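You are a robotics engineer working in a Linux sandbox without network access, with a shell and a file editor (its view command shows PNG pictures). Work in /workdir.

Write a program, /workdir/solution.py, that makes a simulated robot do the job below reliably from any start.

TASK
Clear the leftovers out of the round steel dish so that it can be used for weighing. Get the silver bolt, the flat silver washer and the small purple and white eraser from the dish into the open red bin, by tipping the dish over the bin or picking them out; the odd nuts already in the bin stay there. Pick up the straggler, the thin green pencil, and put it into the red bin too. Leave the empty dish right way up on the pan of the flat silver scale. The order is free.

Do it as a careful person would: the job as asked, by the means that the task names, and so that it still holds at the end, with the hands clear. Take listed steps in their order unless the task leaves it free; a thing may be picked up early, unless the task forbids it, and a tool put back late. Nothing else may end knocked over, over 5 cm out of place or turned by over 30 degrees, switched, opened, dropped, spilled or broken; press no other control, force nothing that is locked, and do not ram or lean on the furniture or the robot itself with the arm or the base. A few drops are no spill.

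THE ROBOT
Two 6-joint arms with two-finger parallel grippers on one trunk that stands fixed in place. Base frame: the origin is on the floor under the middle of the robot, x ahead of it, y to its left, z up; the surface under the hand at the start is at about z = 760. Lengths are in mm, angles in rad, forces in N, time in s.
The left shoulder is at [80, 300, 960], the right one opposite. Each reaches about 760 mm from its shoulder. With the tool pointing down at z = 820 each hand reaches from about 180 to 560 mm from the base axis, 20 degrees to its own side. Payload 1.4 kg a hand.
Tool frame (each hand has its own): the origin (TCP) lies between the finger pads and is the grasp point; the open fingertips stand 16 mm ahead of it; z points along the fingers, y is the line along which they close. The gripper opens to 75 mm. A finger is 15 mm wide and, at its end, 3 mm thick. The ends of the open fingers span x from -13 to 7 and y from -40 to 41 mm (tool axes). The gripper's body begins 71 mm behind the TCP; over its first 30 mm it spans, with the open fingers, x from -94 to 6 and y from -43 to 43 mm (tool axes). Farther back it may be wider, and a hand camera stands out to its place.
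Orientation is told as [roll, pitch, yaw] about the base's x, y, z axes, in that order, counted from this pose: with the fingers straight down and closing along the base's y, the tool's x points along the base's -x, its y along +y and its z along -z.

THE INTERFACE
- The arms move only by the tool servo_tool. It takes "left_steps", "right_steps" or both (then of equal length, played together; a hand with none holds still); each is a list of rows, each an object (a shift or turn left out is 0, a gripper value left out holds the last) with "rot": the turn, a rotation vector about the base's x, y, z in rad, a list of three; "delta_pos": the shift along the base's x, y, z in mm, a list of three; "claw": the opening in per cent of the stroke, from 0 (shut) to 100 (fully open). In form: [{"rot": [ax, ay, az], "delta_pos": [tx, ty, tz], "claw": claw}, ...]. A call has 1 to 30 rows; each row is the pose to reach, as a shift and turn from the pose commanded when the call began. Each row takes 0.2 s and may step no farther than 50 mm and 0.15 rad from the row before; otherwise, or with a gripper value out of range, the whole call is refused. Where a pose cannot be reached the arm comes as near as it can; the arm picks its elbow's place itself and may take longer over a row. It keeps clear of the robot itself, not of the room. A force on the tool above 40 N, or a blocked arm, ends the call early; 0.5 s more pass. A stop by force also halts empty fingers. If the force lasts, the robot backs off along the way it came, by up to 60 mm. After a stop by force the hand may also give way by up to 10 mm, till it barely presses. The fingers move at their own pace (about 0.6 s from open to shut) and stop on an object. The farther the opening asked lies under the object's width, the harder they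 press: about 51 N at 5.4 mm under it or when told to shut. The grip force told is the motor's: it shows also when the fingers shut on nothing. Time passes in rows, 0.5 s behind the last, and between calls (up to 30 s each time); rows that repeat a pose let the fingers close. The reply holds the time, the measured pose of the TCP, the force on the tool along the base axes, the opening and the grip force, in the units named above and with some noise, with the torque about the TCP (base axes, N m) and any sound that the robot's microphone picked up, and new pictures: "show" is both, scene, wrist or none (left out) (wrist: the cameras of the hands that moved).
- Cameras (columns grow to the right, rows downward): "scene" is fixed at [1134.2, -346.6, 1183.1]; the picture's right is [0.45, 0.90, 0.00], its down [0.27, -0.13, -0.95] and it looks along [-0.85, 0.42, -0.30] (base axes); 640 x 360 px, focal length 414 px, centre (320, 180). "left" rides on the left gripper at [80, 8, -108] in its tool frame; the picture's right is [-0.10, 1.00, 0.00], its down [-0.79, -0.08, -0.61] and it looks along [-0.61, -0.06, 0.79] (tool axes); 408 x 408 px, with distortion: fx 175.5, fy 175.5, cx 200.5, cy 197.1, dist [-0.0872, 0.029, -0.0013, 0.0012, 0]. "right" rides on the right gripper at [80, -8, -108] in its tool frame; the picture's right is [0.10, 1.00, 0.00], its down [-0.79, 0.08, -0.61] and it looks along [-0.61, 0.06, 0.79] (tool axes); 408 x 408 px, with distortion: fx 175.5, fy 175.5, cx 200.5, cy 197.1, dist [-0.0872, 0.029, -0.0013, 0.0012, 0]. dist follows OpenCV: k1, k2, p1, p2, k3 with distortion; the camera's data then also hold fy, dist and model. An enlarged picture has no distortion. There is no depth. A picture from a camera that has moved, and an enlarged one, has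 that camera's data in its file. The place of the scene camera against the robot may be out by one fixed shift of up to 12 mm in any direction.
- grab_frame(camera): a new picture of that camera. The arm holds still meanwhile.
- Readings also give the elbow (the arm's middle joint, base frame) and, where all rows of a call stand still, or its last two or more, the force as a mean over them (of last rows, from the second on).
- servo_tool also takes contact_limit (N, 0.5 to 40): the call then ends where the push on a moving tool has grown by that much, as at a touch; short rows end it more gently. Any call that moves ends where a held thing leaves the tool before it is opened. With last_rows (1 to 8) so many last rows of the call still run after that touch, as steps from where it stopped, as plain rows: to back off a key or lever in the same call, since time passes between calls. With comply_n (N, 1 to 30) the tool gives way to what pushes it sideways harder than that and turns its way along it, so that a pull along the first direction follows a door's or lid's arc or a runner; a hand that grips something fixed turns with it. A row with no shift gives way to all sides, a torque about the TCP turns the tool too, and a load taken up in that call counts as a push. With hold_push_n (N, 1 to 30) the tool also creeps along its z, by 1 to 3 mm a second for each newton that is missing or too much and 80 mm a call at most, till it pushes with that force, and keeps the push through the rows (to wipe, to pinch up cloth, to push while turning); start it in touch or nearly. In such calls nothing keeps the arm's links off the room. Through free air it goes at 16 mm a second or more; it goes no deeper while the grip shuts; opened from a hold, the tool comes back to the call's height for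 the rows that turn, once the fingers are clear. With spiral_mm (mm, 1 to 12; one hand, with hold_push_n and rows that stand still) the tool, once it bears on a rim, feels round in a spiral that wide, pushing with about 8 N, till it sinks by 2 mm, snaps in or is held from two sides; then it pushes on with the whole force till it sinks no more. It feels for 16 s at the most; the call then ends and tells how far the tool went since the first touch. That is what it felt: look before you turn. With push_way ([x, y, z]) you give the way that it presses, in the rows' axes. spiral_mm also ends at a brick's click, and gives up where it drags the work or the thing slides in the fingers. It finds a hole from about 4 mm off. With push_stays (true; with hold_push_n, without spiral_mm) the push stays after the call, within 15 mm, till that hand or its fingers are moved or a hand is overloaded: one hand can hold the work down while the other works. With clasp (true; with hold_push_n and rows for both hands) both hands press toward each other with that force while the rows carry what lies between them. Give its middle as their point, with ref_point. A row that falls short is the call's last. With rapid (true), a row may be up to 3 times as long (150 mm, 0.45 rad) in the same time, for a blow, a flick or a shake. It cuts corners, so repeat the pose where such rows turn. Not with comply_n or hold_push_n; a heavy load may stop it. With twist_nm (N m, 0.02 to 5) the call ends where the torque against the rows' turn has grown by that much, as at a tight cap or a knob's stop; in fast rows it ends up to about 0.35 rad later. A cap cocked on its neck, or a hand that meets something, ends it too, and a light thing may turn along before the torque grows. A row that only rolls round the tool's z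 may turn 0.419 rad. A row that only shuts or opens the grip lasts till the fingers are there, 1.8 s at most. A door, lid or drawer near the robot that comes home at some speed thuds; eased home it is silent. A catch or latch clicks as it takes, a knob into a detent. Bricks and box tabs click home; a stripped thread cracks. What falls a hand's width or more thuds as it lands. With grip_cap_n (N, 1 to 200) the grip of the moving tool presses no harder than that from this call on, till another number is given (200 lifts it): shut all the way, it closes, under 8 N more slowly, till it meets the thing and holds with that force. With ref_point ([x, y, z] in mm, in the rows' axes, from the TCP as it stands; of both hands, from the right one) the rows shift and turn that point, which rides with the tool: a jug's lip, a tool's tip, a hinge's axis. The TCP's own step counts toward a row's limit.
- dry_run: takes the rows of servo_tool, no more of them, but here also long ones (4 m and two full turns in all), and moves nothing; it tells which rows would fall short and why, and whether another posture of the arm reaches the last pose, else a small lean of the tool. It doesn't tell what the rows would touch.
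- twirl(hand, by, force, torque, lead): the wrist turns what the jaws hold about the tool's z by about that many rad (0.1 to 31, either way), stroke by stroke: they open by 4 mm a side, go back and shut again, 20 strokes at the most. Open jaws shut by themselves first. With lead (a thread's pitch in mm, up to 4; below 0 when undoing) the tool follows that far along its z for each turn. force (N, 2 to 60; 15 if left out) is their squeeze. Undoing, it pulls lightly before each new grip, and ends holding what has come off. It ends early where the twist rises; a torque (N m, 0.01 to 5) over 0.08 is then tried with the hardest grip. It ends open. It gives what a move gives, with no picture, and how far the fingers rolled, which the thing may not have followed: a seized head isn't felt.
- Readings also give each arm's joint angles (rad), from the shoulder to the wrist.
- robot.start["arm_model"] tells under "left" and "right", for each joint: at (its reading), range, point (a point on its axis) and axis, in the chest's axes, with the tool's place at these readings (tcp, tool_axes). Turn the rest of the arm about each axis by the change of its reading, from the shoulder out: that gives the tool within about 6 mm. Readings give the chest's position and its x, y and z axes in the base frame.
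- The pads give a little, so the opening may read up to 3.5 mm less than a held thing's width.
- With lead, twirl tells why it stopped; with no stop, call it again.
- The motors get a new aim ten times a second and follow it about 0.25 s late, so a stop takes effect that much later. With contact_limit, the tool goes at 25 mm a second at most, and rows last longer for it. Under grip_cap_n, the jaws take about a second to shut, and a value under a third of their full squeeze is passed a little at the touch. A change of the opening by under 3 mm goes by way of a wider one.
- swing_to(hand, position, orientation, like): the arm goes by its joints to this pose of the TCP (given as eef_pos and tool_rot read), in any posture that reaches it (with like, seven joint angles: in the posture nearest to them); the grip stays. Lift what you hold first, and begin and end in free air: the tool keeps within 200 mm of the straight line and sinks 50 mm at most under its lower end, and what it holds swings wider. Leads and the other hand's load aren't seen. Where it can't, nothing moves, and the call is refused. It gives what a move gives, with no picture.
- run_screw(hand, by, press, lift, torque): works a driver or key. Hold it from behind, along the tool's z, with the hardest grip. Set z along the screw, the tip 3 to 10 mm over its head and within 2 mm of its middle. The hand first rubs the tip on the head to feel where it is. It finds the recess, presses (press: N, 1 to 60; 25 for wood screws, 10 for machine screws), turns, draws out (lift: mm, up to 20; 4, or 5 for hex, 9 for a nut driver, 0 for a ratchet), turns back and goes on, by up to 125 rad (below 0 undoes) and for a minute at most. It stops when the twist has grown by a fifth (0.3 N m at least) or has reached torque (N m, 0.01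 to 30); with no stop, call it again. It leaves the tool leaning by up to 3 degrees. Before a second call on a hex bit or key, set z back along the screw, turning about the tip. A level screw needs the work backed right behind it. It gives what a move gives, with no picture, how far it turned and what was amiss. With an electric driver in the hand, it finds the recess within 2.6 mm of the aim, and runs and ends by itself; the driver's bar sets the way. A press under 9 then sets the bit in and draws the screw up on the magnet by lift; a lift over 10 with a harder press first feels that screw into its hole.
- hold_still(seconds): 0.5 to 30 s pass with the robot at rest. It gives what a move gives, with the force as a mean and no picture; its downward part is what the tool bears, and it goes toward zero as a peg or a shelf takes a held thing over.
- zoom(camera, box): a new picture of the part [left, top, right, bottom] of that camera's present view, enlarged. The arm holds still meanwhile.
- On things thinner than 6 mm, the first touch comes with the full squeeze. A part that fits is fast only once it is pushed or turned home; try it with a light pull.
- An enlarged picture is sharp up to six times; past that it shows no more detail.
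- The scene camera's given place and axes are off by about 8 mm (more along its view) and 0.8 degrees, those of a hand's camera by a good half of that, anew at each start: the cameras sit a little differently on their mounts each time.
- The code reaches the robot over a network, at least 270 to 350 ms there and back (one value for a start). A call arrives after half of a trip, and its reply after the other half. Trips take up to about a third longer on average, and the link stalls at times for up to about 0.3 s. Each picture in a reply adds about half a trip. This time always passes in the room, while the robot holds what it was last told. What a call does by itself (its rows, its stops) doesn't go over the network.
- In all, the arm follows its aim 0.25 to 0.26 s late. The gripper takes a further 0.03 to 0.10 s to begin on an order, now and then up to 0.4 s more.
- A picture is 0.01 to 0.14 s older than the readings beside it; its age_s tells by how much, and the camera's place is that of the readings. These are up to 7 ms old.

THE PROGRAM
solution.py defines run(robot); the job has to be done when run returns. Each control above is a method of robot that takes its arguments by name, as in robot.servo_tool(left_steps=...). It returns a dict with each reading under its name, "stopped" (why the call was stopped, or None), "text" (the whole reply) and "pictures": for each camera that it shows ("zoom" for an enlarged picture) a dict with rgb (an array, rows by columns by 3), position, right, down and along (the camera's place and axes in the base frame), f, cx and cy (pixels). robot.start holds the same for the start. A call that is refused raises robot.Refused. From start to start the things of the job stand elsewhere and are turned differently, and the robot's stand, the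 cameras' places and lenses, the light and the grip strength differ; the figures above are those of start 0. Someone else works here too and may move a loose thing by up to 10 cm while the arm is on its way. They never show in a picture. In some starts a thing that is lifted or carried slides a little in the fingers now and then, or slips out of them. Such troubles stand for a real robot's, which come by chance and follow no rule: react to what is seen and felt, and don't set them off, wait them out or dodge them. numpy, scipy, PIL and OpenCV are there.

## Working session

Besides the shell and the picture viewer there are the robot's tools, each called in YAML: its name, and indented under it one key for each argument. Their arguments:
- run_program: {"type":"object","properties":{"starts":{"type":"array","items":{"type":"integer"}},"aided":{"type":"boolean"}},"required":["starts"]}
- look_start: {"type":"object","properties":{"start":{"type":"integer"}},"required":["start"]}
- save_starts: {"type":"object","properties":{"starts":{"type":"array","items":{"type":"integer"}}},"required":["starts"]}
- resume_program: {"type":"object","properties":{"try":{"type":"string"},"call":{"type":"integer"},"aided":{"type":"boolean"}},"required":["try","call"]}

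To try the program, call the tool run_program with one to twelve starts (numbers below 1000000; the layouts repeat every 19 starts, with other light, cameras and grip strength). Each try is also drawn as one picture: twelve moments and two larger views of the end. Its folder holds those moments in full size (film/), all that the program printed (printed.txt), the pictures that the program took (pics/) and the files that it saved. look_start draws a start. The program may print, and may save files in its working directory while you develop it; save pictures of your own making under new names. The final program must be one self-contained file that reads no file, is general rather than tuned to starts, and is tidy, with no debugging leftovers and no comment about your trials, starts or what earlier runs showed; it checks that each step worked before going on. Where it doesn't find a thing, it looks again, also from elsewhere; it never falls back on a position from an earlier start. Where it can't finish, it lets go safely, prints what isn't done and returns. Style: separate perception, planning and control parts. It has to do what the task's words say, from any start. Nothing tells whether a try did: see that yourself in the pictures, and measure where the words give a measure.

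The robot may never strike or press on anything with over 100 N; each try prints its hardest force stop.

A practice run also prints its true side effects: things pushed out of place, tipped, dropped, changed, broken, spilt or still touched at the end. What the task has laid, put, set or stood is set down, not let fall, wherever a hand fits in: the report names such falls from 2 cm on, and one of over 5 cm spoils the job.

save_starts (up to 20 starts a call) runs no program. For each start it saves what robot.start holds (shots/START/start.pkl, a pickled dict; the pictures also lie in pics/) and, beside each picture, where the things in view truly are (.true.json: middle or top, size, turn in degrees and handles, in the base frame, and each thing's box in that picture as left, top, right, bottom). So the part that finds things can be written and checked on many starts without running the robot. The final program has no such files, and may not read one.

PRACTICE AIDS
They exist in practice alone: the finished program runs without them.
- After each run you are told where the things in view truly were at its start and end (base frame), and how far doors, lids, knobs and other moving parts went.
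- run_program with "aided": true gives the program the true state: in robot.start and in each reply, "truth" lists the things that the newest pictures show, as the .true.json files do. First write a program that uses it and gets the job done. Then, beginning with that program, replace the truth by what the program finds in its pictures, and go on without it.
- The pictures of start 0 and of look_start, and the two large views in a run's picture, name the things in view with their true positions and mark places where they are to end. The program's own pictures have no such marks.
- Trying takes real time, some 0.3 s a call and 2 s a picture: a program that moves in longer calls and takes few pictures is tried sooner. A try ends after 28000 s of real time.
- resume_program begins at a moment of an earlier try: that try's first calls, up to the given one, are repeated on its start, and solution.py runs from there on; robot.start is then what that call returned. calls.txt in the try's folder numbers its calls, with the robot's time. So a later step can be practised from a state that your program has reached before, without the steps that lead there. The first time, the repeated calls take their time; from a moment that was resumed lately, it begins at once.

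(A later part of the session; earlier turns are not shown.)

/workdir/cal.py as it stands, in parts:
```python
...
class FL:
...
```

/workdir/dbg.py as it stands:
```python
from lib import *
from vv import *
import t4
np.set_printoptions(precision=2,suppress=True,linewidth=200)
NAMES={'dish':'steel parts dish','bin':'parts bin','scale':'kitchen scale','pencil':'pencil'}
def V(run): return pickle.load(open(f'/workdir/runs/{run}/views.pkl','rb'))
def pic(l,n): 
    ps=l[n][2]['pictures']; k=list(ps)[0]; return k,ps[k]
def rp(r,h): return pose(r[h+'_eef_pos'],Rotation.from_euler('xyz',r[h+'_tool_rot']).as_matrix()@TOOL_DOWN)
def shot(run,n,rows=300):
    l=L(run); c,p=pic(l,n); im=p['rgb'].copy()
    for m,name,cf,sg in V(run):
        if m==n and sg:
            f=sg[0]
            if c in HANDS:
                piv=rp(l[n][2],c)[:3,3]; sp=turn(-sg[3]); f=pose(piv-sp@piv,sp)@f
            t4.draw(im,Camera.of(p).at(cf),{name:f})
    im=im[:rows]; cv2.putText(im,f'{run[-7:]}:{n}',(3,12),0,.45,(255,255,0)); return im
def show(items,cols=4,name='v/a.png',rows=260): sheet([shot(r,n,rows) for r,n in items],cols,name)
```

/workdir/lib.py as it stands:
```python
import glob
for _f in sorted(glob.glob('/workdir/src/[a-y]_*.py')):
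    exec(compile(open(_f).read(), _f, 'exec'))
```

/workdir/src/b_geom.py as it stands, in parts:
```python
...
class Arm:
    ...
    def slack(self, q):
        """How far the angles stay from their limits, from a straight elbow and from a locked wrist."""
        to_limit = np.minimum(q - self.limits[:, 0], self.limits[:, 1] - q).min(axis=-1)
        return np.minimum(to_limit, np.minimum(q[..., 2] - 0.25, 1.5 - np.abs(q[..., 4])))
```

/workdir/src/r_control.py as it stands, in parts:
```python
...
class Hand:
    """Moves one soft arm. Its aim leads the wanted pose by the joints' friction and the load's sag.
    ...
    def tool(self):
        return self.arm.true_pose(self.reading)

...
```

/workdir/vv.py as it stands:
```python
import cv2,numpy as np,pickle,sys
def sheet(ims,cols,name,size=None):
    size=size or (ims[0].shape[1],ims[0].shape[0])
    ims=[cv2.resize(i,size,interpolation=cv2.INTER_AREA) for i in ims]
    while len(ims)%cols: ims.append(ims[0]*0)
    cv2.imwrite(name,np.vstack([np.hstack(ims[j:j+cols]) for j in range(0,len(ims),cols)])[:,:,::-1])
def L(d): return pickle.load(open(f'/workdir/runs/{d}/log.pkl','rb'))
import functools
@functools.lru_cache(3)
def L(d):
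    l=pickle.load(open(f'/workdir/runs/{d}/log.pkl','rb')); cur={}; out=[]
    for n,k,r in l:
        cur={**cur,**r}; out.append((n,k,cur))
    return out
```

run_program:
  starts: [13,14,15,16,17,18,27,28]
  aided: true

```text
start 13: the program ran to its end; ended at 224 s after 82 calls; force stops 0; side effects: none; picture: runs/011_start13/film.png
truly, at the start (base frame, mm): bolt middle [505.0, 115.0, 783.0], turned -90.0 degrees; parts bin middle [459.0, 378.0, 822.0], turned 171.0 degrees; eraser middle [437.0, 115.0, 780.0], turned -90.0 degrees; washer middle [473.0, 115.0, 775.0], turned -90.0 degrees; pencil middle [357.0, -24.0, 764.0], turned -32.0 degrees; steel parts dish middle [470.0, 115.0, 781.0], turned -90.0 degrees; kitchen scale pan top [468.0, -185.0, 778.0], turned -90.0 degrees; kitchen scale tare button middle [364.0, -240.0, 779.0], slid to -0.0 (shut 0.0, open 2.0); nut middle [488.0, 350.0, 768.0], turned -86.0 degrees; nut middle [464.0, 397.0, 768.0], turned -69.0 degrees; kitchen scale middle [450.0, -185.0, 769.0], turned -90.0 degrees; nut middle [496.0, 393.0, 768.0], turned -82.0 degrees; nut middle [470.0, 436.0, 768.0], turned -47.0 degrees; nut middle [500.0, 426.0, 768.0], turned -53.0 degrees; marker pen middle [615.0, 255.0, 769.0], turned -82.0 degrees; marker pen middle [665.0, 245.0, 769.0], turned -94.0 degrees
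truly, at the end (base frame, mm): bolt middle [409.0, 339.0, 769.0], turned -71.0 degrees; parts bin middle [459.0, 378.0, 822.0], turned 171.0 degrees; eraser middle [468.0, 438.0, 778.0], turned 73.0 degrees; washer middle [440.0, 359.0, 765.0], turned -112.0 degrees; pencil middle [477.0, 385.0, 768.0], turned 73.0 degrees; steel parts dish middle [474.0, -173.0, 799.0], turned 147.0 degrees; kitchen scale pan top [468.0, -185.0, 778.0], turned -90.0 degrees; nut middle [416.0, 434.0, 768.0], turned 32.0 degrees; nut middle [437.0, 437.0, 768.0], turned -51.0 degrees; nut middle [464.0, 397.0, 768.0], turned -69.0 degrees; kitchen scale tare button middle [364.0, -240.0, 779.0], slid to -0.0 (shut 0.0, open 2.0); nut middle [503.0, 426.0, 768.0], turned -51.0 degrees; nut middle [496.0, 393.0, 768.0], turned -82.0 degrees; nut middle [488.0, 350.0, 768.0], turned -86.0 degrees; kitchen scale middle [450.0, -185.0, 769.0], turned -90.0 degrees
truly, parts that move: kitchen scale tare button slides from 0 (shut) to 2 (open) mm: -0 at the start, -0 to -0 on the way, -0 at the end; run button slides from 0 (shut) to 4 (open) mm: -0 at the start, -0 to -0 on the way, -0 at the end; rig speed dial turns from -50 (shut) to 50 (open) degrees: -50 at the start, -50 to -50 on the way, -50 at the end; servo button slides from 0 (shut) to 4 (open) mm: -0 at the start, -0 to -0 on the way, -0 at the end; upright button slides from 0 (shut) to 4 (open) mm: -0 at the start, -0 to -0 on the way, -0 at the end; console power switch turns from 0 (shut) to 90 (open) degrees: 0 at the start, 0 to 0 on the way, 0 at the end

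start 14: the program ran to its end; ended at 218 s after 88 calls; force stops 0; side effects: none; picture: runs/011_start14/film.png
truly, at the start (base frame, mm): bolt middle [555.0, 92.0, 783.0], turned -90.0 degrees; parts bin middle [477.0, 434.0, 822.0], turned 166.0 degrees; eraser middle [487.0, 92.0, 780.0], turned -90.0 degrees; washer middle [523.0, 92.0, 775.0], turned -90.0 degrees; pencil middle [444.0, -33.0, 764.0], turned -13.0 degrees; steel parts dish middle [520.0, 92.0, 781.0], turned -90.0 degrees; kitchen scale pan top [518.0, -208.0, 778.0], turned -90.0 degrees; kitchen scale tare button middle [414.0, -263.0, 779.0], slid to -0.0 (shut 0.0, open 2.0); kitchen scale middle [500.0, -208.0, 769.0], turned -90.0 degrees; marker pen middle [665.0, 232.0, 769.0], turned -82.0 degrees; square peg middle [815.0, -233.0, 797.0], turned -85.0 degrees; marker pen middle [715.0, 222.0, 769.0], turned -94.0 degrees; park button middle [708.0, -604.0, 814.0], slid to -0.0 (shut 0.0, open 4.0)
truly, at the end (base frame, mm): bolt middle [433.0, 473.0, 772.0], turned 69.0 degrees; parts bin middle [477.0, 434.0, 822.0], turned 166.0 degrees; eraser middle [511.0, 489.0, 778.0], turned -143.0 degrees; washer middle [452.0, 469.0, 771.0], turned -49.0 degrees; pencil middle [497.0, 436.0, 768.0], turned 74.0 degrees; steel parts dish middle [514.0, -206.0, 799.0], turned -170.0 degrees; kitchen scale pan top [518.0, -208.0, 778.0], turned -90.0 degrees; nut middle [448.0, 459.0, 768.0], turned -46.0 degrees; nut middle [460.0, 494.0, 768.0], turned -57.0 degrees; nut middle [483.0, 452.0, 768.0], turned -74.0 degrees; nut middle [494.0, 491.0, 768.0], turned -51.0 degrees; kitchen scale tare button middle [414.0, -263.0, 779.0], slid to -0.0 (shut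 0.0, open 2.0); nut middle [503.0, 404.0, 768.0], turned -91.0 degrees; nut middle [515.0, 445.0, 768.0], turned -88.0 degrees; nut middle [523.0, 478.0, 768.0], turned -57.0 degrees
truly, parts that move: kitchen scale tare button slides from 0 (shut) to 2 (open) mm: -0 at the start, -0 to -0 on the way, -0 at the end; park button slides from 0 (shut) to 4 (open) mm: -0 at the start, -0 to -0 on the way, -0 at the end; rig speed dial turns from -50 (shut) to 50 (open) degrees: -50 at the start, -50 to -50 on the way, -50 at the end; rig power switch turns from 0 (shut) to 90 (open) degrees: 0 at the start, 0 to 0 on the way, 0 at the end; servo button slides from 0 (shut) to 4 (open) mm: -0 at the start, -0 to -0 on the way, -0 at the end; console power switch turns from 0 (shut) to 90 (open) degrees: 0 at the start, 0 to 0 on the way, 0 at the end

start 15: the program ran to its end; ended at 271 s after 102 calls; force stops 0; side effects: none; picture: runs/011_start15/film.png
truly, at the start (base frame, mm): bolt middle [555.0, 146.0, 783.0], turned -90.0 degrees; parts bin middle [449.0, 403.0, 822.0], turned 163.0 degrees; eraser middle [487.0, 146.0, 780.0], turned -90.0 degrees; washer middle [523.0, 146.0, 775.0], turned -90.0 degrees; pencil middle [461.0, -25.0, 764.0], turned 8.0 degrees; steel parts dish middle [520.0, 146.0, 781.0], turned -90.0 degrees; kitchen scale pan top [518.0, -154.0, 778.0], turned -90.0 degrees; kitchen scale tare button middle [414.0, -209.0, 779.0], slid to -0.0 (shut 0.0, open 2.0); nut middle [474.0, 371.0, 768.0], turned -94.0 degrees; nut middle [421.0, 427.0, 768.0], turned -59.0 degrees; nut middle [456.0, 421.0, 768.0], turned -77.0 degrees; nut middle [488.0, 413.0, 768.0], turned -90.0 degrees; nut middle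 [435.0, 464.0, 768.0], turned -59.0 degrees; kitchen scale middle [500.0, -154.0, 769.0], turned -90.0 degrees; nut middle [468.0, 459.0, 768.0], turned -54.0 degrees; nut middle [496.0, 445.0, 768.0], turned -60.0 degrees
truly, at the end (base frame, mm): bolt middle [449.0, 393.0, 772.0], turned 6.0 degrees; parts bin middle [448.0, 403.0, 822.0], turned 163.0 degrees; eraser middle [423.0, 491.0, 775.0], turned 83.0 degrees; washer middle [407.0, 451.0, 765.0], turned -1.0 degrees; pencil middle [452.0, 405.0, 779.0], turned 74.0 degrees; steel parts dish middle [520.0, -143.0, 799.0], turned 140.0 degrees; nut middle [437.0, 464.0, 768.0], turned -63.0 degrees; nut middle [436.0, 423.0, 768.0], turned -45.0 degrees; nut middle [455.0, 421.0, 768.0], turned -77.0 degrees; nut middle [468.0, 459.0, 768.0], turned -55.0 degrees; nut middle [487.0, 413.0, 768.0], turned -90.0 degrees; nut middle [496.0, 445.0, 768.0], turned -60.0 degrees; nut middle [474.0, 372.0, 768.0], turned -94.0 degrees; kitchen scale tare button middle [414.0, -209.0, 779.0], slid to -0.0 (shut 0.0, open 2.0)
truly, parts that move: kitchen scale tare button slides from 0 (shut) to 2 (open) mm: -0 at the start, -0 to -0 on the way, -0 at the end; rig speed dial turns from -50 (shut) to 50 (open) degrees: -50 at the start, -50 to -50 on the way, -50 at the end; servo button slides from 0 (shut) to 4 (open) mm: -0 at the start, -0 to -0 on the way, -0 at the end
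setback: the pencil is not under the hand

start 16: the program ran to its end; ended at 243 s after 88 calls; force stops 0; side effects: none; picture: runs/011_start16/film.png
truly, at the start (base frame, mm): bolt middle [555.0, 164.0, 783.0], turned -90.0 degrees; parts bin middle [484.0, 479.0, 822.0], turned 147.0 degrees; eraser middle [487.0, 164.0, 780.0], turned -90.0 degrees; washer middle [523.0, 164.0, 775.0], turned -90.0 degrees; pencil middle [550.0, 42.0, 764.0], turned 6.0 degrees; steel parts dish middle [520.0, 164.0, 781.0], turned -90.0 degrees; kitchen scale pan top [518.0, -136.0, 778.0], turned -90.0 degrees; kitchen scale tare button middle [414.0, -191.0, 779.0], slid to -0.0 (shut 0.0, open 2.0); kitchen scale middle [500.0, -136.0, 769.0], turned -90.0 degrees; nut middle [524.0, 478.0, 768.0], turned -106.0 degrees; nut middle [496.0, 495.0, 768.0], turned -93.0 degrees; nut middle [541.0, 506.0, 768.0], turned -76.0 degrees; nut middle [517.0, 527.0, 768.0], turned -70.0 degrees; nut middle [488.0, 542.0, 768.0], turned -75.0 degrees; marker pen middle [665.0, 304.0, 769.0], turned -82.0 degrees; marker pen middle [715.0, 294.0, 769.0], turned -94.0 degrees
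truly, at the end (base frame, mm): bolt middle [524.0, 498.0, 773.0], turned 56.0 degrees; parts bin middle [484.0, 479.0, 822.0], turned 147.0 degrees; eraser middle [439.0, 477.0, 770.0], turned 82.0 degrees; washer middle [491.0, 520.0, 765.0], turned -142.0 degrees; pencil middle [495.0, 478.0, 774.0], turned 57.0 degrees; steel parts dish middle [518.0, -144.0, 799.0], turned 168.0 degrees; kitchen scale pan top [518.0, -136.0, 778.0], turned -90.0 degrees; nut middle [468.0, 511.0, 768.0], turned -77.0 degrees; nut middle [487.0, 542.0, 768.0], turned -75.0 degrees; nut middle [498.0, 496.0, 768.0], turned -92.0 degrees; nut middle [499.0, 442.0, 768.0], turned -110.0 degrees; nut middle [519.0, 528.0, 768.0], turned -70.0 degrees; nut middle [534.0, 476.0, 768.0], turned -77.0 degrees; nut middle [545.0, 504.0, 768.0], turned -75.0 degrees
truly, parts that move: kitchen scale tare button slides from 0 (shut) to 2 (open) mm: -0 at the start, -0 to -0 on the way, -0 at the end; rig power switch turns from 0 (shut) to 90 (open) degrees: 0 at the start, 0 to 0 on the way, 0 at the end; flywheel guard turns from 0 (shut) to 92 (open) degrees: -0 at the start, -0 to -0 on the way, -0 at the end; console power switch turns from 0 (shut) to 90 (open) degrees: 0 at the start, 0 to 0 on the way, 0 at the end

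start 17: the program ran to its end; ended at 421 s after 167 calls; force stops 0; side effects: none; picture: runs/011_start17/film.png
truly, at the start (base frame, mm): bolt middle [549.0, 10.0, 783.0], turned -90.0 degrees; parts bin middle [416.0, 260.0, 822.0], turned 34.0 degrees; eraser middle [481.0, 10.0, 780.0], turned -90.0 degrees; washer middle [517.0, 10.0, 775.0], turned -90.0 degrees; pencil middle [509.0, -108.0, 764.0], turned 166.0 degrees; steel parts dish middle [514.0, 10.0, 781.0], turned -90.0 degrees; kitchen scale pan top [512.0, -290.0, 778.0], turned -90.0 degrees; kitchen scale tare button middle [408.0, -345.0, 779.0], slid to -0.0 (shut 0.0, open 2.0); nut middle [376.0, 260.0, 768.0], turned 137.0 degrees; nut middle [426.0, 243.0, 768.0], turned 155.0 degrees; nut middle [453.0, 267.0, 768.0], turned 172.0 degrees; nut middle [399.0, 224.0, 768.0], turned 141.0 degrees; kitchen scale middle [494.0, -290.0, 769.0], turned -90.0 degrees; nut middle [472.0, 233.0, 768.0], turned 172.0 degrees; nut middle [448.0, 211.0, 768.0], turned 177.0 degrees; nut middle [419.0, 197.0, 768.0], turned 171.0 degrees
truly, at the end (base frame, mm): bolt middle [399.0, 319.0, 769.0], turned -144.0 degrees; parts bin middle [416.0, 260.0, 822.0], turned 34.0 degrees; eraser middle [344.0, 269.0, 775.0], turned 119.0 degrees; washer middle [380.0, 273.0, 770.0], turned 141.0 degrees; pencil middle [417.0, 248.0, 777.0], turned -54.0 degrees; steel parts dish middle [512.0, -290.0, 799.0], turned -176.0 degrees; kitchen scale pan top [512.0, -290.0, 778.0], turned -90.0 degrees; kitchen scale tare button middle [408.0, -345.0, 779.0], slid to -0.0 (shut 0.0, open 2.0); nut middle [376.0, 260.0, 768.0], turned 138.0 degrees; nut middle [399.0, 224.0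, 768.0], turned 141.0 degrees; nut middle [426.0, 243.0, 768.0], turned 155.0 degrees; nut middle [453.0, 267.0, 768.0], turned 172.0 degrees; kitchen scale middle [494.0, -290.0, 769.0], turned -90.0 degrees; nut middle [419.0, 197.0, 768.0], turned 171.0 degrees; nut middle [448.0, 211.0, 768.0], turned 177.0 degrees; nut middle [472.0, 233.0, 768.0], turned 172.0 degrees
truly, parts that move: kitchen scale tare button slides from 0 (shut) to 2 (open) mm: -0 at the start, -0 to -0 on the way, -0 at the end; upright button slides from 0 (shut) to 4 (open) mm: -0 at the start, -0 to -0 on the way, -0 at the end; rig speed dial turns from -50 (shut) to 50 (open) degrees: -50 at the start, -50 to -50 on the way, -50 at the end; run button slides from 0 (shut) to 4 (open) mm: -0 at the start, -0 to -0 on the way, -0 at the end; joint selector turns from -68 (shut) to 68 (open) degrees: -67.5 at the start, -67.5 to -67.5 on the way, -67.5 at the end; park button slides from 0 (shut) to 4 (open) mm: -0 at the start, -0 to -0 on the way, -0 at the end; jog minus button slides from 0 (shut) to 4 (open) mm: -0 at the start, -0 to -0 on the way, -0 at the end; servo button slides from 0 (shut) to 4 (open) mm: -0 at the start, -0 to -0 on the way, -0 at the end
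setback: the pencil slipped out

start 18: the program ran to its end; ended at 231 s after 91 calls; force stops 0; side effects: none; picture: runs/011_start18/film.png
truly, at the start (base frame, mm): bolt middle [555.0, 168.0, 783.0], turned -90.0 degrees; parts bin middle [480.0, 447.0, 822.0], turned 4.0 degrees; eraser middle [487.0, 168.0, 780.0], turned -90.0 degrees; washer middle [523.0, 168.0, 775.0], turned -90.0 degrees; pencil middle [432.0, 24.0, 764.0], turned -28.0 degrees; steel parts dish middle [520.0, 168.0, 781.0], turned -90.0 degrees; kitchen scale pan top [518.0, -132.0, 778.0], turned -90.0 degrees; kitchen scale tare button middle [414.0, -187.0, 779.0], slid to -0.0 (shut 0.0, open 2.0); kitchen scale middle [500.0, -132.0, 769.0], turned -90.0 degrees; marker pen middle [665.0, 308.0, 769.0], turned -82.0 degrees; marker pen middle [715.0, 298.0, 769.0], turned -94.0 degrees
truly, at the end (base frame, mm): bolt middle [431.0, 511.0, 772.0], turned 126.0 degrees; parts bin middle [480.0, 447.0, 822.0], turned 4.0 degrees; eraser middle [448.0, 519.0, 780.0], turned 100.0 degrees; washer middle [458.0, 466.0, 771.0], turned 10.0 degrees; pencil middle [486.0, 449.0, 774.0], turned 92.0 degrees; steel parts dish middle [523.0, -141.0, 799.0], turned 153.0 degrees; kitchen scale pan top [518.0, -132.0, 778.0], turned -90.0 degrees; nut middle [447.0, 467.0, 768.0], turned 107.0 degrees; nut middle [447.0, 424.0, 768.0], turned 111.0 degrees; nut middle [450.0, 391.0, 768.0], turned 141.0 degrees; nut middle [480.0, 428.0, 768.0], turned 124.0 degrees; nut middle [483.0, 388.0, 768.0], turned 146.0 degrees; nut middle [515.0, 435.0, 768.0], turned 142.0 degrees; nut middle [515.0, 395.0, 768.0], turned 142.0 degrees; kitchen scale tare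 button middle [414.0, -187.0, 779.0], slid to -0.0 (shut 0.0, open 2.0)
truly, parts that move: kitchen scale tare button slides from 0 (shut) to 2 (open) mm: -0 at the start, -0 to -0 on the way, -0 at the end; rig speed dial turns from -50 (shut) to 50 (open) degrees: -50 at the start, -50 to -50 on the way, -50 at the end; servo button slides from 0 (shut) to 4 (open) mm: -0 at the start, -0 to -0 on the way, -0 at the end

start 27: the program ran to its end; ended at 412 s after 181 calls; force stops 1, the hardest at 40 N; side effects: none; picture: runs/011_start27/film.png
truly, at the start (base frame, mm): bolt middle [571.0, 60.0, 783.0], turned -90.0 degrees; parts bin middle [506.0, 290.0, 822.0], turned -146.0 degrees; eraser middle [503.0, 60.0, 780.0], turned -90.0 degrees; washer middle [539.0, 60.0, 775.0], turned -90.0 degrees; pencil middle [628.0, -86.0, 764.0], turned -8.0 degrees; steel parts dish middle [536.0, 60.0, 781.0], turned -90.0 degrees; kitchen scale pan top [534.0, -240.0, 778.0], turned -90.0 degrees; kitchen scale tare button middle [430.0, -295.0, 779.0], slid to -0.0 (shut 0.0, open 2.0); nut middle [474.0, 340.0, 768.0], turned -3.0 degrees; nut middle [496.0, 307.0, 768.0], turned -25.0 degrees; nut middle [503.0, 354.0, 768.0], turned -9.0 degrees; kitchen scale middle [516.0, -240.0, 769.0], turned -90.0 degrees; nut middle [522.0, 327.0, 768.0], turned -39.0 degrees; nut middle [546.0, 290.0, 768.0], turned -43.0 degrees; marker pen middle [681.0, 200.0, 769.0], turned -82.0 degrees; marker pen middle [731.0, 190.0, 769.0], turned -94.0 degrees
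truly, at the end (base frame, mm): bolt middle [566.0, 231.0, 789.0], turned 128.0 degrees; parts bin middle [506.0, 290.0, 822.0], turned -146.0 degrees; eraser middle [578.0, 240.0, 775.0], turned -124.0 degrees; washer middle [519.0, 275.0, 765.0], turned 160.0 degrees; pencil middle [513.0, 288.0, 782.0], turned -56.0 degrees; steel parts dish middle [537.0, -246.0, 799.0], turned 166.0 degrees; kitchen scale pan top [534.0, -240.0, 778.0], turned -90.0 degrees; kitchen scale tare button middle [430.0, -295.0, 779.0], slid to -0.0 (shut 0.0, open 2.0); nut middle [449.0, 318.0, 768.0], turned -8.0 degrees; nut middle [474.0, 340.0, 768.0], turned -3.0 degrees; nut middle [503.0, 354.0, 768.0], turned -9.0 degrees; nut middle [469.0, 283.0, 768.0], turned -8.0 degrees; nut middle [496.0, 307.0, 768.0], turned -25.0 degrees; nut middle [522.0, 327.0, 768.0], turned -39.0 degrees; nut middle [545.0, 291.0, 768.0], turned -43.0 degrees; kitchen scale middle [516.0, -240.0, 769.0], turned -90.0 degrees
truly, parts that move: kitchen scale tare button slides from 0 (shut) to 2 (open) mm: -0 at the start, -0 to -0 on the way, -0 at the end; console power switch turns from 0 (shut) to 90 (open) degrees: 0 at the start, 0 to 0 on the way, 0 at the end; run button slides from 0 (shut) to 4 (open) mm: -0 at the start, -0 to -0 on the way, -0 at the end; park button slides from 0 (shut) to 4 (open) mm: -0 at the start, -0 to -0 on the way, -0 at the end; servo button slides from 0 (shut) to 4 (open) mm: -0 at the start, -0 to -0 on the way, -0 at the end; upright button slides from 0 (shut) to 4 (open) mm: -0 at the start, -0 to -0 on the way, -0 at the end; rig speed dial turns from -50 (shut) to 50 (open) degrees: -50 at the start, -50 to -50 on the way, -50 at the end; joint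 selector turns from -68 (shut) to 68 (open) degrees: -67.5 at the start, -67.5 to -67.5 on the way, -67.5 at the end
setback: the left arm was stopped in row 2 (left hand): the arm was blocked; the commanded pose is now the measured one
setback: the left arm was stopped in row 5 (left hand): the force on the tool passed its limit at 40 N (the readings are from after the stop); the commanded pose is now the measured one

start 28: the program ran to its end; ended at 273 s after 113 calls; force stops 0; side effects: none; picture: runs/011_start28/film.png
truly, at the start (base frame, mm): bolt middle [555.0, 182.0, 783.0], turned -90.0 degrees; parts bin middle [450.0, 391.0, 822.0], turned 89.0 degrees; eraser middle [487.0, 182.0, 780.0], turned -90.0 degrees; washer middle [523.0, 182.0, 775.0], turned -90.0 degrees; pencil middle [488.0, 35.0, 764.0], turned 156.0 degrees; steel parts dish middle [520.0, 182.0, 781.0], turned -90.0 degrees; kitchen scale pan top [518.0, -118.0, 778.0], turned -90.0 degrees; nut middle [427.0, 358.0, 768.0], turned -168.0 degrees; nut middle [470.0, 356.0, 768.0], turned -164.0 degrees; nut middle [469.0, 389.0, 768.0], turned -151.0 degrees; kitchen scale tare button middle [414.0, -173.0, 779.0], slid to -0.0 (shut 0.0, open 2.0); nut middle [503.0, 357.0, 768.0], turned -134.0 degrees; nut middle [466.0, 425.0, 768.0], turned -133.0 degrees; nut middle [505.0, 421.0, 768.0], turned -133.0 degrees; kitchen scale middle [500.0, -118.0, 769.0], turned -90.0 degrees; marker pen middle [665.0, 322.0, 769.0], turned -82.0 degrees
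truly, at the end (base frame, mm): bolt middle [406.0, 447.0, 771.0], turned 172.0 degrees; parts bin middle [449.0, 391.0, 822.0], turned 89.0 degrees; eraser middle [414.0, 402.0, 777.0], turned 130.0 degrees; washer middle [464.0, 446.0, 765.0], turned 153.0 degrees; pencil middle [448.0, 386.0, 774.0], turned -177.0 degrees; steel parts dish middle [514.0, -115.0, 799.0], turned 119.0 degrees; kitchen scale pan top [518.0, -118.0, 778.0], turned -90.0 degrees; nut middle [426.0, 358.0, 768.0], turned -168.0 degrees; nut middle [465.0, 425.0, 768.0], turned -133.0 degrees; nut middle [469.0, 390.0, 768.0], turned -150.0 degrees; nut middle [469.0, 357.0, 768.0], turned -164.0 degrees; nut middle [504.0, 422.0, 768.0], turned -133.0 degrees; nut middle [509.0, 389.0, 768.0], turned -128.0 degrees; nut middle [503.0, 357.0, 768.0], turned -134.0 degrees; kitchen scale tare button middle [414.0, -173.0, 779.0], slid to -0.0 (shut 0.0, open 2.0)
truly, parts that move: kitchen scale tare button slides from 0 (shut) to 2 (open) mm: -0 at the start, -0 to -0 on the way, -0 at the end; rig speed dial turns from -50 (shut) to 50 (open) degrees: -50 at the start, -50 to -50 on the way, -50 at the end; rig power switch turns from 0 (shut) to 90 (open) degrees: 0 at the start, 0 to 0 on the way, 0 at the end
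```

```bash
cd /workdir; cat runs/011_start27/out.txt | cut -c1-150 | grep -v "^ *[0-9]* *[0-9.]* hold"
```

```text
  5  10.5 spot bin [507. 292. 752.] yaw -146 w0.66 s1.00 tilt [ 0.6 -0.2] | err [ 1.  2. -8.] -0
  5  10.5 spot dish [538.  59. 752.] yaw 0 w0.98 s1.00 tilt [ 0.4 -0.2] | err [ 2. -1. -8.] 0
  5  10.5 spot scale [ 516. -240.  752.] yaw -90 w1.12 s1.00 tilt [0.6 0.1] | err [-0. -0. -8.] 0
  5  10.5 spot pencil [ 629. -107.  760.] yaw -7 w1.00 s1.00 tilt [-0. -0.] | err [  1. -21.   0.] 1
  7  28.0 spot bin [507. 295. 767.] yaw -148 w0.65 s0.99 tilt [-0.9  4.9] | err [1. 5. 7.] -2
  7  28.0 tilt left [-0.29  4.46  0.  ] 5.97
  9  33.3 spot pencil [ 640. -108.  766.] yaw -11 w0.89 s1.00 tilt [-0. -0.] | err [ 12. -22.   6.] -3
  9  33.3 plan left pencil -inf
 11  37.5 spot bin [512. 291. 771.] yaw -148 w0.72 s1.00 tilt [ 0.1 -0.2] | err [ 6.  1. 12.] -2
 11  37.5 tilt left [-0.23  4.35  0.  ] 8.67
 13  42.9 spot scale [ 503. -261.  781.] yaw -92 w1.22 s0.90 tilt [1.3 1.9] | err [-13. -21.  21.] -2
 13  42.9 tilt left [-0.51  5.48  0.  ] 14.63
 16  55.5 spot dish [524.  43. 769.] yaw 0 w1.07 s0.98 tilt [0.8 3.3] | err [-12. -17.   9.] 0
 16  55.5 contents 2032
 16  55.5 plan left dish -2.06
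 19  65.7 spot dish [524.  41. 780.] yaw 0 w0.93 s1.00 tilt [ 0.3 -1.6] | err [-12. -19.  20.] 0
 19  65.7 spot dish [525.  42. 780.] yaw 0 w0.92 s1.00 tilt [ 0.6 -1.7] | err [-11. -18.  20.] 0
 22  71.2 spot dish [526.  45. 779.] yaw 0 w0.87 s1.00 tilt [ 0.4 -0.6] | err [-10. -15.  19.] 0
 22  71.2 spot dish [525.  45. 779.] yaw 0 w0.86 s1.00 tilt [ 0.4 -0.8] | err [-11. -15.  19.] 0
 26  80.4 down dish [ 7.02 -5.17 -5.46] s dish[536, 60, 781] y-90.0 t0
 28  83.8 shut dish 4.7
 30  86.3 held 0.86 r61 h18 [-3. -4.  5.] lean 44 s dish[521, 63, 843] y-84.0 t2
 30  86.3 pour -1.19
 33  94.5 held 0.88 r57 h16 [5. 0. 0.] lean 44 s dish[484, 390, 946] y-143.0 t37
 34  94.5 spot bin [507. 287. 771.] yaw -147 w0.37 s0.62 tilt [-1.3  1.2] | err [ 1. -3. 12.] -1
 34  94.5 confirm bin 6.36 0.01
    36 101.5 heard: thud, thud
    37 103.7 heard: thud
 39 107.8 poured
 42 113.1 held 0.88 r59 h18 [-2.  1. -1.] lean 46 s dish[488, 382, 948] y-146.0 t39
 42 113.1 place -1.15
 45 122.2 held 0.76 r61 h20 [-1.  2. -0.] lean 48 s dish[533, -220, 832] y-156.0 t7
 46 122.2 spot scale [ 505. -264.  788.] yaw -91 w0.85 s0.68 tilt [0.5 2.4] | err [-11. -24.  28.] -1
 46 122.2 confirm scale 8.15 0.03
 46 122.2 place -0.91
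   STOPPED stopped in row 2 (left hand): the arm was blocked; the commanded pose is now the measured one
 48 128.1 SETBACK the left arm was stopped in row 2 (left hand): the arm was blocked; the commanded pose is now the measured one
 50 132.4 place -0.0
 52 135.8 held 0.86 r62 h21 [-1.  0.  1.] lean 48 s dish[525, 76, 820] y-143.0 t5
 52 135.8 place -0.0
 54 141.3 met 6.93
 61 158.1 spot scale [ 519. -248.  761.] yaw -92 w1.39 s1.00 tilt [2.3 3.2] | err [ 3. -8.  1.] -2
 61 158.1 tilt right [1.96 2.99 0.  ] 0.64
 63 165.3 spot dish [539.  79. 776.] yaw 0 w0.97 s0.94 tilt [ 1.3 -0.2] | err [ 6.  9. 16.] 0
 63 165.3 contents 0
 63 165.3 plan right dish -0.75
 66 171.9 spot dish [534.  89. 776.] yaw 0 w0.91 s1.00 tilt [1.9 1.8] | err [ 1. 19. 16.] 0
 66 171.9 spot dish [534.  88. 775.] yaw 0 w0.91 s1.00 tilt [1.5 1.7] | err [ 1. 18. 15.] 0
 69 177.6 spot dish [534.  85. 774.] yaw 0 w0.87 s0.87 tilt [0.4 0.1] | err [ 1. 15. 14.] 0
 69 177.6 spot dish [534.  85. 774.] yaw 0 w0.87 s0.88 tilt [ 0.1 -0.1] | err [ 1. 15. 14.] 0
 75 189.3 down dish [ 2.34  2.11 -8.44] s dish[533, 70, 781] y-144.0 t0
   !!! MOVED s dish[533, 70, 781] y-144.0 t0 s dish[539, 76, 781] y-143.0 t0
 77 192.7 shut dish 4.6
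 79 195.4 held 0.89 r68 h19 [-1.  3.  1.] lean 23 s dish[533, 71, 842] y-143.0 t3
 79 195.4 place -0.73
 81 200.2 held 0.84 r67 h18 [ 1. -1.  1.] lean 22 s dish[526, -251, 837] y164.0 t5
 82 200.2 spot scale [ 522. -241.  769.] yaw -93 w1.01 s0.60 tilt [-0.3  2.5] | err [ 6. -1.  9.] -3
 82 200.2 confirm scale 11.12 0.01
 82 200.2 place -0.84
 84 207.1 met 7.4
 90 219.7 spot bin [507. 293. 769.] yaw -148 w0.63 s0.90 tilt [-0.5 -0.4] | err [1. 3. 9.] -2
 90 219.7 tilt left [-0.76  5.32  0.  ] 11.73
 92 224.9 spot pencil [ 630. -103.  772.] yaw -10 w0.93 s1.00 tilt [-0. -0.] | err [  2. -17.  12.] -2
 92 224.9 plan left pencil -1.29
 94 229.0 spot pencil [ 640. -111.  772.] yaw -10 w0.93 s1.00 tilt [-0. -0.] | err [ 12. -25.  12.] -2
 94 229.0 spot pencil [ 640. -111.  772.] yaw -10 w0.93 s1.00 tilt [-0. -0.] | err [ 12. -25.  12.] -2
 96 231.4 spot pencil [ 656. -110.  772.] yaw -9 w0.85 s1.00 tilt [-0. -0.] | err [ 28. -24.  12.] -1
 96 231.4 spot pencil [ 656. -110.  772.] yaw -9 w0.83 s1.00 tilt [-0. -0.] | err [ 28. -24.  12.] -1
100 235.9 spot pencil [ 658. -113.  772.] yaw -9 w0.83 s1.00 tilt [-0. -0.] | err [ 30. -27.  12.] -1
100 235.9 spot pencil [ 658. -113.  772.] yaw -9 w0.83 s1.00 tilt [-0. -0.] | err [ 30. -27.  12.] -1
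   STOPPED stopped in row 5 (left hand): the force on the tool passed its limit at 40 N (the readings are from after the stop); the commanded pose is 
101 238.6 SETBACK the left arm was stopped in row 5 (left hand): the force on the tool passed its limit at 40 N (the readings are from after the stop)
105 247.1 spot bin [507. 293. 770.] yaw -147 w0.58 s1.00 tilt [ 0.1 -0.2] | err [ 1.  3. 10.] -1
105 247.1 tilt left [-0.71  5.19  0.  ] 10.7
107 252.1 spot pencil [ 635. -105.  771.] yaw -10 w0.93 s1.00 tilt [-0. -0.] | err [  7. -19.  11.] -2
107 252.1 plan left pencil -1.96
111 264.6 spot scale [ 519. -245.  766.] yaw -93 w1.12 s1.00 tilt [0.7 0.6] | err [ 3. -5.  6.] -3
111 264.6 tilt right [2.3  3.31 0.  ] 3.14
113 270.6 spot pencil [634. -83. 763.] yaw -10 w0.97 s1.00 tilt [-0. -0.] | err [6. 3. 3.] -2
113 270.6 plan right pencil -0.18
116 277.3 spot pencil [648. -71. 763.] yaw -10 w0.89 s1.00 tilt [-0. -0.] | err [20. 15.  3.] -2
116 277.3 spot pencil [648. -71. 763.] yaw -10 w0.87 s1.00 tilt [-0. -0.] | err [20. 15.  3.] -2
119 280.6 spot pencil [642. -70. 763.] yaw -10 w0.92 s1.00 tilt [-0. -0.] | err [14. 16.  3.] -2
119 280.6 spot pencil [642. -70. 763.] yaw -10 w0.92 s1.00 tilt [-0. -0.] | err [14. 16.  3.] -2
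122 284.2 spot pencil [655. -79. 763.] yaw -11 w0.78 s1.00 tilt [-0. -0.] | err [27.  7.  3.] -3
122 284.2 spot pencil [656. -79. 763.] yaw -11 w0.78 s1.00 tilt [-0. -0.] | err [28.  7.  3.] -3
125 287.4 spot pencil [651. -76. 763.] yaw -10 w0.80 s1.00 tilt [-0. -0.] | err [23. 10.  3.] -2
125 287.4 spot pencil [651. -76. 763.] yaw -10 w0.80 s1.00 tilt [-0. -0.] | err [23. 10.  3.] -2
128 293.1 down pencil [ 2.69  1.24 13.  ] pencil[628, -86, 764] y-8.0 t0
   !!! MOVED pencil[628, -86, 764] y-8.0 t0 pencil[628, -81, 764] y-7.0 t15
130 296.5 shut pencil 5.2
131 296.5 spot pencil [616. -68. 780.] yaw -13 w0.71 s0.50 tilt [-0. -0.] | err [-12.  13.  20.] -6
132 299.1 place -0.0
133 301.4 place -0.0
136 306.5 met 4.06
144 329.2 spot pencil [550.  45. 771.] yaw 16 w0.99 s1.00 tilt [-0. -0.] | err [ -6. -22.  11.] -2
144 329.2 plan left pencil -0.23
147 338.9 spot pencil [555.  49. 771.] yaw 17 w1.00 s1.00 tilt [-0. -0.] | err [ -1. -18.  11.] -1
147 338.9 spot pencil [555.  49. 771.] yaw 17 w1.00 s1.00 tilt [-0. -0.] | err [ -1. -18.  11.] -1
149 341.3 spot pencil [556.  50. 771.] yaw 17 w1.00 s1.00 tilt [-0. -0.] | err [ -0. -17.  11.] -1
149 341.3 spot pencil [556.  50. 771.] yaw 17 w1.00 s1.00 tilt [-0. -0.] | err [ -0. -17.  11.] -1
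154 349.4 down pencil [ 0.54  0.28 -0.23] pencil[556, 67, 764] y18.0 t18
   !!! MOVED pencil[556, 67, 764] y18.0 t18 pencil[557, 64, 764] y19.0 t22
156 352.9 shut pencil 5.3
157 352.9 spot pencil [555.  49. 774.] yaw 19 w0.40 s0.50 tilt [-0. -0.] | err [ -2. -15.  14.] -0
158 355.7 into bin -0.09
160 359.5 spot bin [506. 295. 769.] yaw -147 w0.58 s0.96 tilt [0.4 0.1] | err [-0.  5. 10.] -1
160 359.5 tilt left [-0.49  5.26  0.  ] 10.04
160 359.5 into bin -0.09
163 365.4 spot bin [507. 290. 767.] yaw -147 w0.78 s0.59 tilt [-0.4  0.9] | err [1. 0. 7.] -1
163 365.4 confirm bin 5.09 0.0
166 372.7 met 9.41
172 384.3 spot bin [507. 295. 769.] yaw -147 w0.55 s0.97 tilt [ 0.2 -0.2] | err [1. 5. 9.] -1
172 384.3 tilt left [-0.37  5.18  0.  ] 9.42
172 384.3 in bin pencil 170
175 392.4 spot scale [ 520. -239.  769.] yaw -93 w1.12 s1.00 tilt [2.  0.1] | err [4. 1. 9.] -3
175 392.4 tilt right [3.29 3.35 0.  ] 6.02
175 392.4 spot dish [ 541. -255.  790.] yaw 0 w1.06 s1.00 tilt [-1.  -0.9] | err [ 4. -9. 12.] 0
177 399.0 spot dish [ 543. -250.  790.] yaw 0 w1.06 s1.00 tilt [-1.2 -1.3] | err [ 6. -4. 12.] 0
177 399.0 contents 70
177 399.0 off pan 15.27
180 407.9 spot bin [507. 294. 768.] yaw -148 w0.57 s0.97 tilt [-0.4 -0.3] | err [1. 4. 8.] -2
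180 407.9 tilt left [-0.6   5.07  0.  ] 8.69
180 407.9 in bin eraser 87
real 623 cpu 63 ['bolt[566, 231, 789] y128.0 t132', 'ts bin[506, 290, 822] y-146.0 t0', 'eraser[578, 240, 775] y-124.0 t90', 'washer[519, 275, 765] y1
```

```bash
cd /workdir && for s in 13 14 15 16 17 18 28; do echo "== $s"; grep -E "SETBACK|MOVED|confirm|contents|in bin|off pan|into bin|plan |met |shut|real" runs/011_start$s/out.txt | sed -E 's/^ *([0-9]+) +[0-9.]+ /\1 /' | cut -c1-100 | tr '\n' ';' | cut -c1-900; echo; done
```

```text
== 13
9 plan left pencil -0.63;18 shut pencil 6.0;20 into bin -0.5;23 into bin -0.5;25 confirm bin 8.88 0.02;28 met -1.01;   !!! MOVED pencil[465, 384, 780] y81.0 t5 pencil[464, 383, 775] y81.0 t10;38 contents 3540;38 plan left dish -2.07;48 shut dish 4.5;53 confirm bin 14.42 0.06;   !!! MOVED pencil[464, 383, 775] y81.0 t10 pencil[477, 386, 769] y73.0 t11;65 confirm scale 5.71 0.01;68 met -0.64;73 in bin pencil 46;78 contents 0;78 off pan 7.01;81 in bin eraser 169;real 374 cpu 52 ['bolt[409, 339, 769] y-71.0 t172', 'ts bin[459, 378, 822] y171.0 t0', 'eraser[468, ;

== 14
9 plan left pencil -0.83;   !!! MOVED pencil[444, -33, 764] y-13.0 t0 pencil[443, -41, 764] y-13.0 t19;18 shut pencil 6.0;20 into bin -0.73;22 into bin -0.72;26 confirm bin 8.57 0.01;29 met -2.08;39 contents 2459;39 plan left dish -2.12;52 shut dish 5.1;60 confirm bin 15.42 0.01;71 confirm scale 8.19 0.03;74 met -8.62;79 in bin pencil 46;84 contents 0;84 off pan 0.71;87 in bin eraser 133;real 378 cpu 49 ['bolt[433, 473, 772] y69.0 t60', 'ts bin[477, 434, 822] y166.0 t0', 'eraser[511, 48;

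== 15
9 plan left pencil -0.8;   !!! MOVED pencil[461, -25, 764] y8.0 t0 pencil[534, -6, 764] y8.0 t0;13 SETBACK the pencil is not under the hand;21 plan left pencil -1.27;27 contents 2100;27 plan left dish -2.13;38 shut dish 4.5;43 confirm bin 8.96 0.01;55 confirm scale 4.78 0.02;61 met -11.01;68 plan left pencil -1.28;78 shut pencil 4.9;80 into bin -0.71;82 into bin -0.71;84 confirm bin 8.19 0.01;87 met -2.99;93 in bin pencil 50;98 contents 0;98 off pan 7.34;101 in bin eraser 54;real 448 cpu 66 ['bolt[449, 393, 772] y6.0 t60', 'ts bin[448, 403, 822] y163.0 t0', 'eraser[423, 491;

== 16
9 plan left pencil -1.29;15 contents 2064;15 plan left dish -2.11;25 shut dish 4.8;30 confirm bin 16.87 0.01;42 confirm scale 4.78 0.0;44 met 5.0;51 plan left pencil -1.43;62 shut pencil 5.1;64 into bin -0.73;66 into bin -0.73;70 confirm bin 6.74 0.01;73 met -1.71;79 in bin pencil 122;84 contents 0;84 off pan 13.78;87 in bin eraser 178;real 414 cpu 54 ['bolt[524, 498, 773] y56.0 t0', 'ts bin[484, 479, 822] y147.0 t0', 'eraser[439, 477;

== 17
9 plan left pencil -2.02;15 contents 1117;15 plan left dish -3.38;   !!! MOVED s dish[514, 10, 781] y-90.0 t0 s dish[517, 11, 782] y-90.0 t1;24 shut dish 5.3;30 confirm bin 18.91 0.04;42 met 2.55;51 contents 0;51 plan right dish -0.75;62 shut dish 5.1;67 confirm scale 4.02 0.01;69 met -2.44;77 plan left pencil -2.02;83 plan right pencil -0.07;   !!! MOVED pencil[509, -108, 764] y166.0 t0 pencil[510, -104, 764] y167.0 t1;92 shut pencil 6.1;98 met -6.25;105 plan left pencil -1.02;114 shut pencil 5.4;   !!! MOVED pencil[519, 20, 764] y-141.0 t4 pencil[526, 11, 764] y-136.0 t36;116 SETBACK the pencil slipped out;124 plan left pencil -1.03;   !!! MOVED pencil[526, 11, 764] y-136.0 t36 pencil[529, 7, 764] y-136.0 t33;135 shut pencil 5.4;137 into bin -0.5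;140 into bin -0.5;143 into bin -0.5;145 into bin -0.5;150 met 9.42;156 in bin pencil 140;161 contents 30;161 off pan 3.36;164 in bin eraser 0

== 18
9 plan left pencil -0.21;   !!! MOVED pencil[432, 24, 764] y-28.0 t0 pencil[429, 17, 764] y-27.0 t12;22 shut pencil 5.5;24 into bin -0.12;26 into bin -0.12;28 confirm bin 9.43 0.0;31 met 5.19;   !!! MOVED pencil[483, 449, 780] y94.0 t21 pencil[481, 449, 774] y93.0 t10;41 contents 1978;41 plan left dish -2.0;52 shut dish 4.5;62 confirm bin 14.06 0.02;   !!! MOVED pencil[481, 449, 774] y93.0 t10 pencil[486, 449, 774] y92.0 t5;74 confirm scale 10.69 0.0;77 met -2.38;82 in bin pencil 77;87 contents 0;87 off pan 13.27;90 in bin eraser 166;real 414 cpu 47 ['bolt[431, 511, 772] y126.0 t60', 'ts bin[480, 447, 822] y4.0 t0', 'eraser[448, 519;

== 28
9 plan left pencil -0.73;18 shut pencil 5.8;20 into bin -0.71;22 into bin -0.71;25 confirm bin 12.44 0.02;28 met -3.26;38 contents 1863;38 plan left dish -2.03;51 shut dish 5.7;63 confirm bin 4.69 0.01;   !!! MOVED pencil[451, 396, 774] y180.0 t5 pencil[448, 386, 774] y-177.0 t128;75 met 10.75;82 contents 0;82 plan left dish -0.75;92 shut dish 4.4;97 confirm scale 7.6 0.02;101 met 7.41;106 in bin pencil 52;110 contents 0;110 off pan 9.72;112 in bin eraser 236;real 464 cpu 62 ['bolt[406, 447, 771] y172.0 t60', 'ts bin[449, 391, 822] y89.0 t0', 'eraser[414, 40;
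```

```bash
cd /workdir && cat > t33.py <<'EOF'
from cal import *
run=sys.argv[1]; l=L(run); link=FL(l[0][2]); side=sys.argv[2]; h=Hand(link,side)
for n in map(int,sys.argv[3:]):
    nm,k,r=l[n]; link.reading=r; q=h.angles
    rows=k.get(side+'_steps',[])
    print(n,nm,len(rows),'d',np.round(rows[-1]['delta_pos']) if rows else '','pos',h.tool[:3,3].round(0),'q',np.degrees(q).round(0),'slack %.2f'%h.arm.slack(q),'F',r[side+'_force'],'t',r['time'],r['stopped'] and r['stopped'][:50])
EOF
python t33.py 011_start27 left 43 44 45 47 48 49 50  93 95 97 98 99 101 102
```

```text
43 servo_tool 15 d [ 139. -308.    7.] pos [565.  62. 968.] q [-25.  37.  52.  54. -14.  61.] slack 0.66 F [-5.8, 3.2, -4.5] t 118.6 None
44 servo_tool 14 d [-113. -320.  -87.] pos [ 459. -250.  874.] q [-52.  67.  25.  37. -16.  35.] slack 0.18 F [-5.9, 8.5, -3.6] t 122.2 None
45 grab_frame 0 d  pos [ 459. -250.  874.] q [-52.  67.  25.  37. -16.  35.] slack 0.18 F [-5.9, 8.5, -3.6] t 122.2 None
47 servo_tool 2 d [ 5.  4. -1.] pos [ 459. -248.  852.] q [-51.  66.  32.  30. -19.  36.] slack 0.30 F [8.2, -12.0, -3.0] t 126.4 None
48 servo_tool 2 d [-0. -2. 10.] pos [ 452. -243.  848.] q [-52.  66.  33.  32. -19.  35.] slack 0.32 F [0.8, 0.3, -0.8] t 128.1 stopped in row 2 (left hand): the arm was blocked;
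49 servo_tool 6 d [-1.  2. 43.] pos [ 446. -235.  860.] q [-51.  61.  40.  28. -19.  35.] slack 0.45 F [5.7, -7.9, -3.6] t 130.2 None
50 servo_tool 7 d [ 3. -5. 74.] pos [ 453. -244.  931.] q [-51.  55.  41.  26. -20.  35.] slack 0.47 F [5.7, -8.5, -1.9] t 132.4 None
93 servo_tool 12 d [-29. -70.   4.] pos [556. -79. 881.] q [-38.  52.  48.  34.  10. -28.] slack 0.58 F [-5.8, 5.1, 0.7] t 229.0 None
95 servo_tool 5 d [ 29. -13. -50.] pos [586. -96. 832.] q [-38.  66.  34.  34.  10. -28.] slack 0.34 F [-8.9, 6.2, -0.3] t 231.4 None
97 servo_tool 2 d [14.  1. -1.] pos [602. -96. 839.] q [-37.  71.  22.  40.   9. -28.] slack 0.13 F [-13.8, 11.4, 0.5] t 233.2 None
98 servo_tool 2 d [ -3.   3. -11.] pos [594. -90. 811.] q [-37.  72.  24.  40.  10. -28.] slack 0.16 F [4.9, -4.9, 0.2] t 234.4 None
99 servo_tool 3 d [10. -8. 35.] pos [605. -98. 850.] q [-37.  71.  20.  41.  10. -28.] slack 0.10 F [-5.4, 3.8, -0.4] t 235.9 None
101 servo_tool 5 d [  3.  -1. -56.] pos [607. -99. 810.] q [-37.  77.  16.  41.  10. -28.] slack 0.02 F [-5.7, 3.6, -3.3] t 238.6 stopped in row 5 (left hand): the force on the too
102 servo_tool 6 d [ 1. -1. 68.] pos [ 612. -104.  894.] q [-37.  61.  37.  24.   9. -28.] slack 0.39 F [8.6, -7.0, 0.3] t 240.6 None
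```

```bash
cd /workdir && python -c "
from dbg import *
show([('011_start27',n) for n in (46,94,96,100)],4,rows=408)"; ls runs/011_start27/film
```

```text
00_0s.png
01_28s.png
02_65s.png
03_84s.png
04_106s.png
05_130s.png
06_165s.png
07_200s.png
08_239s.png
09_286s.png
10_360s.png
11_412s.png
```

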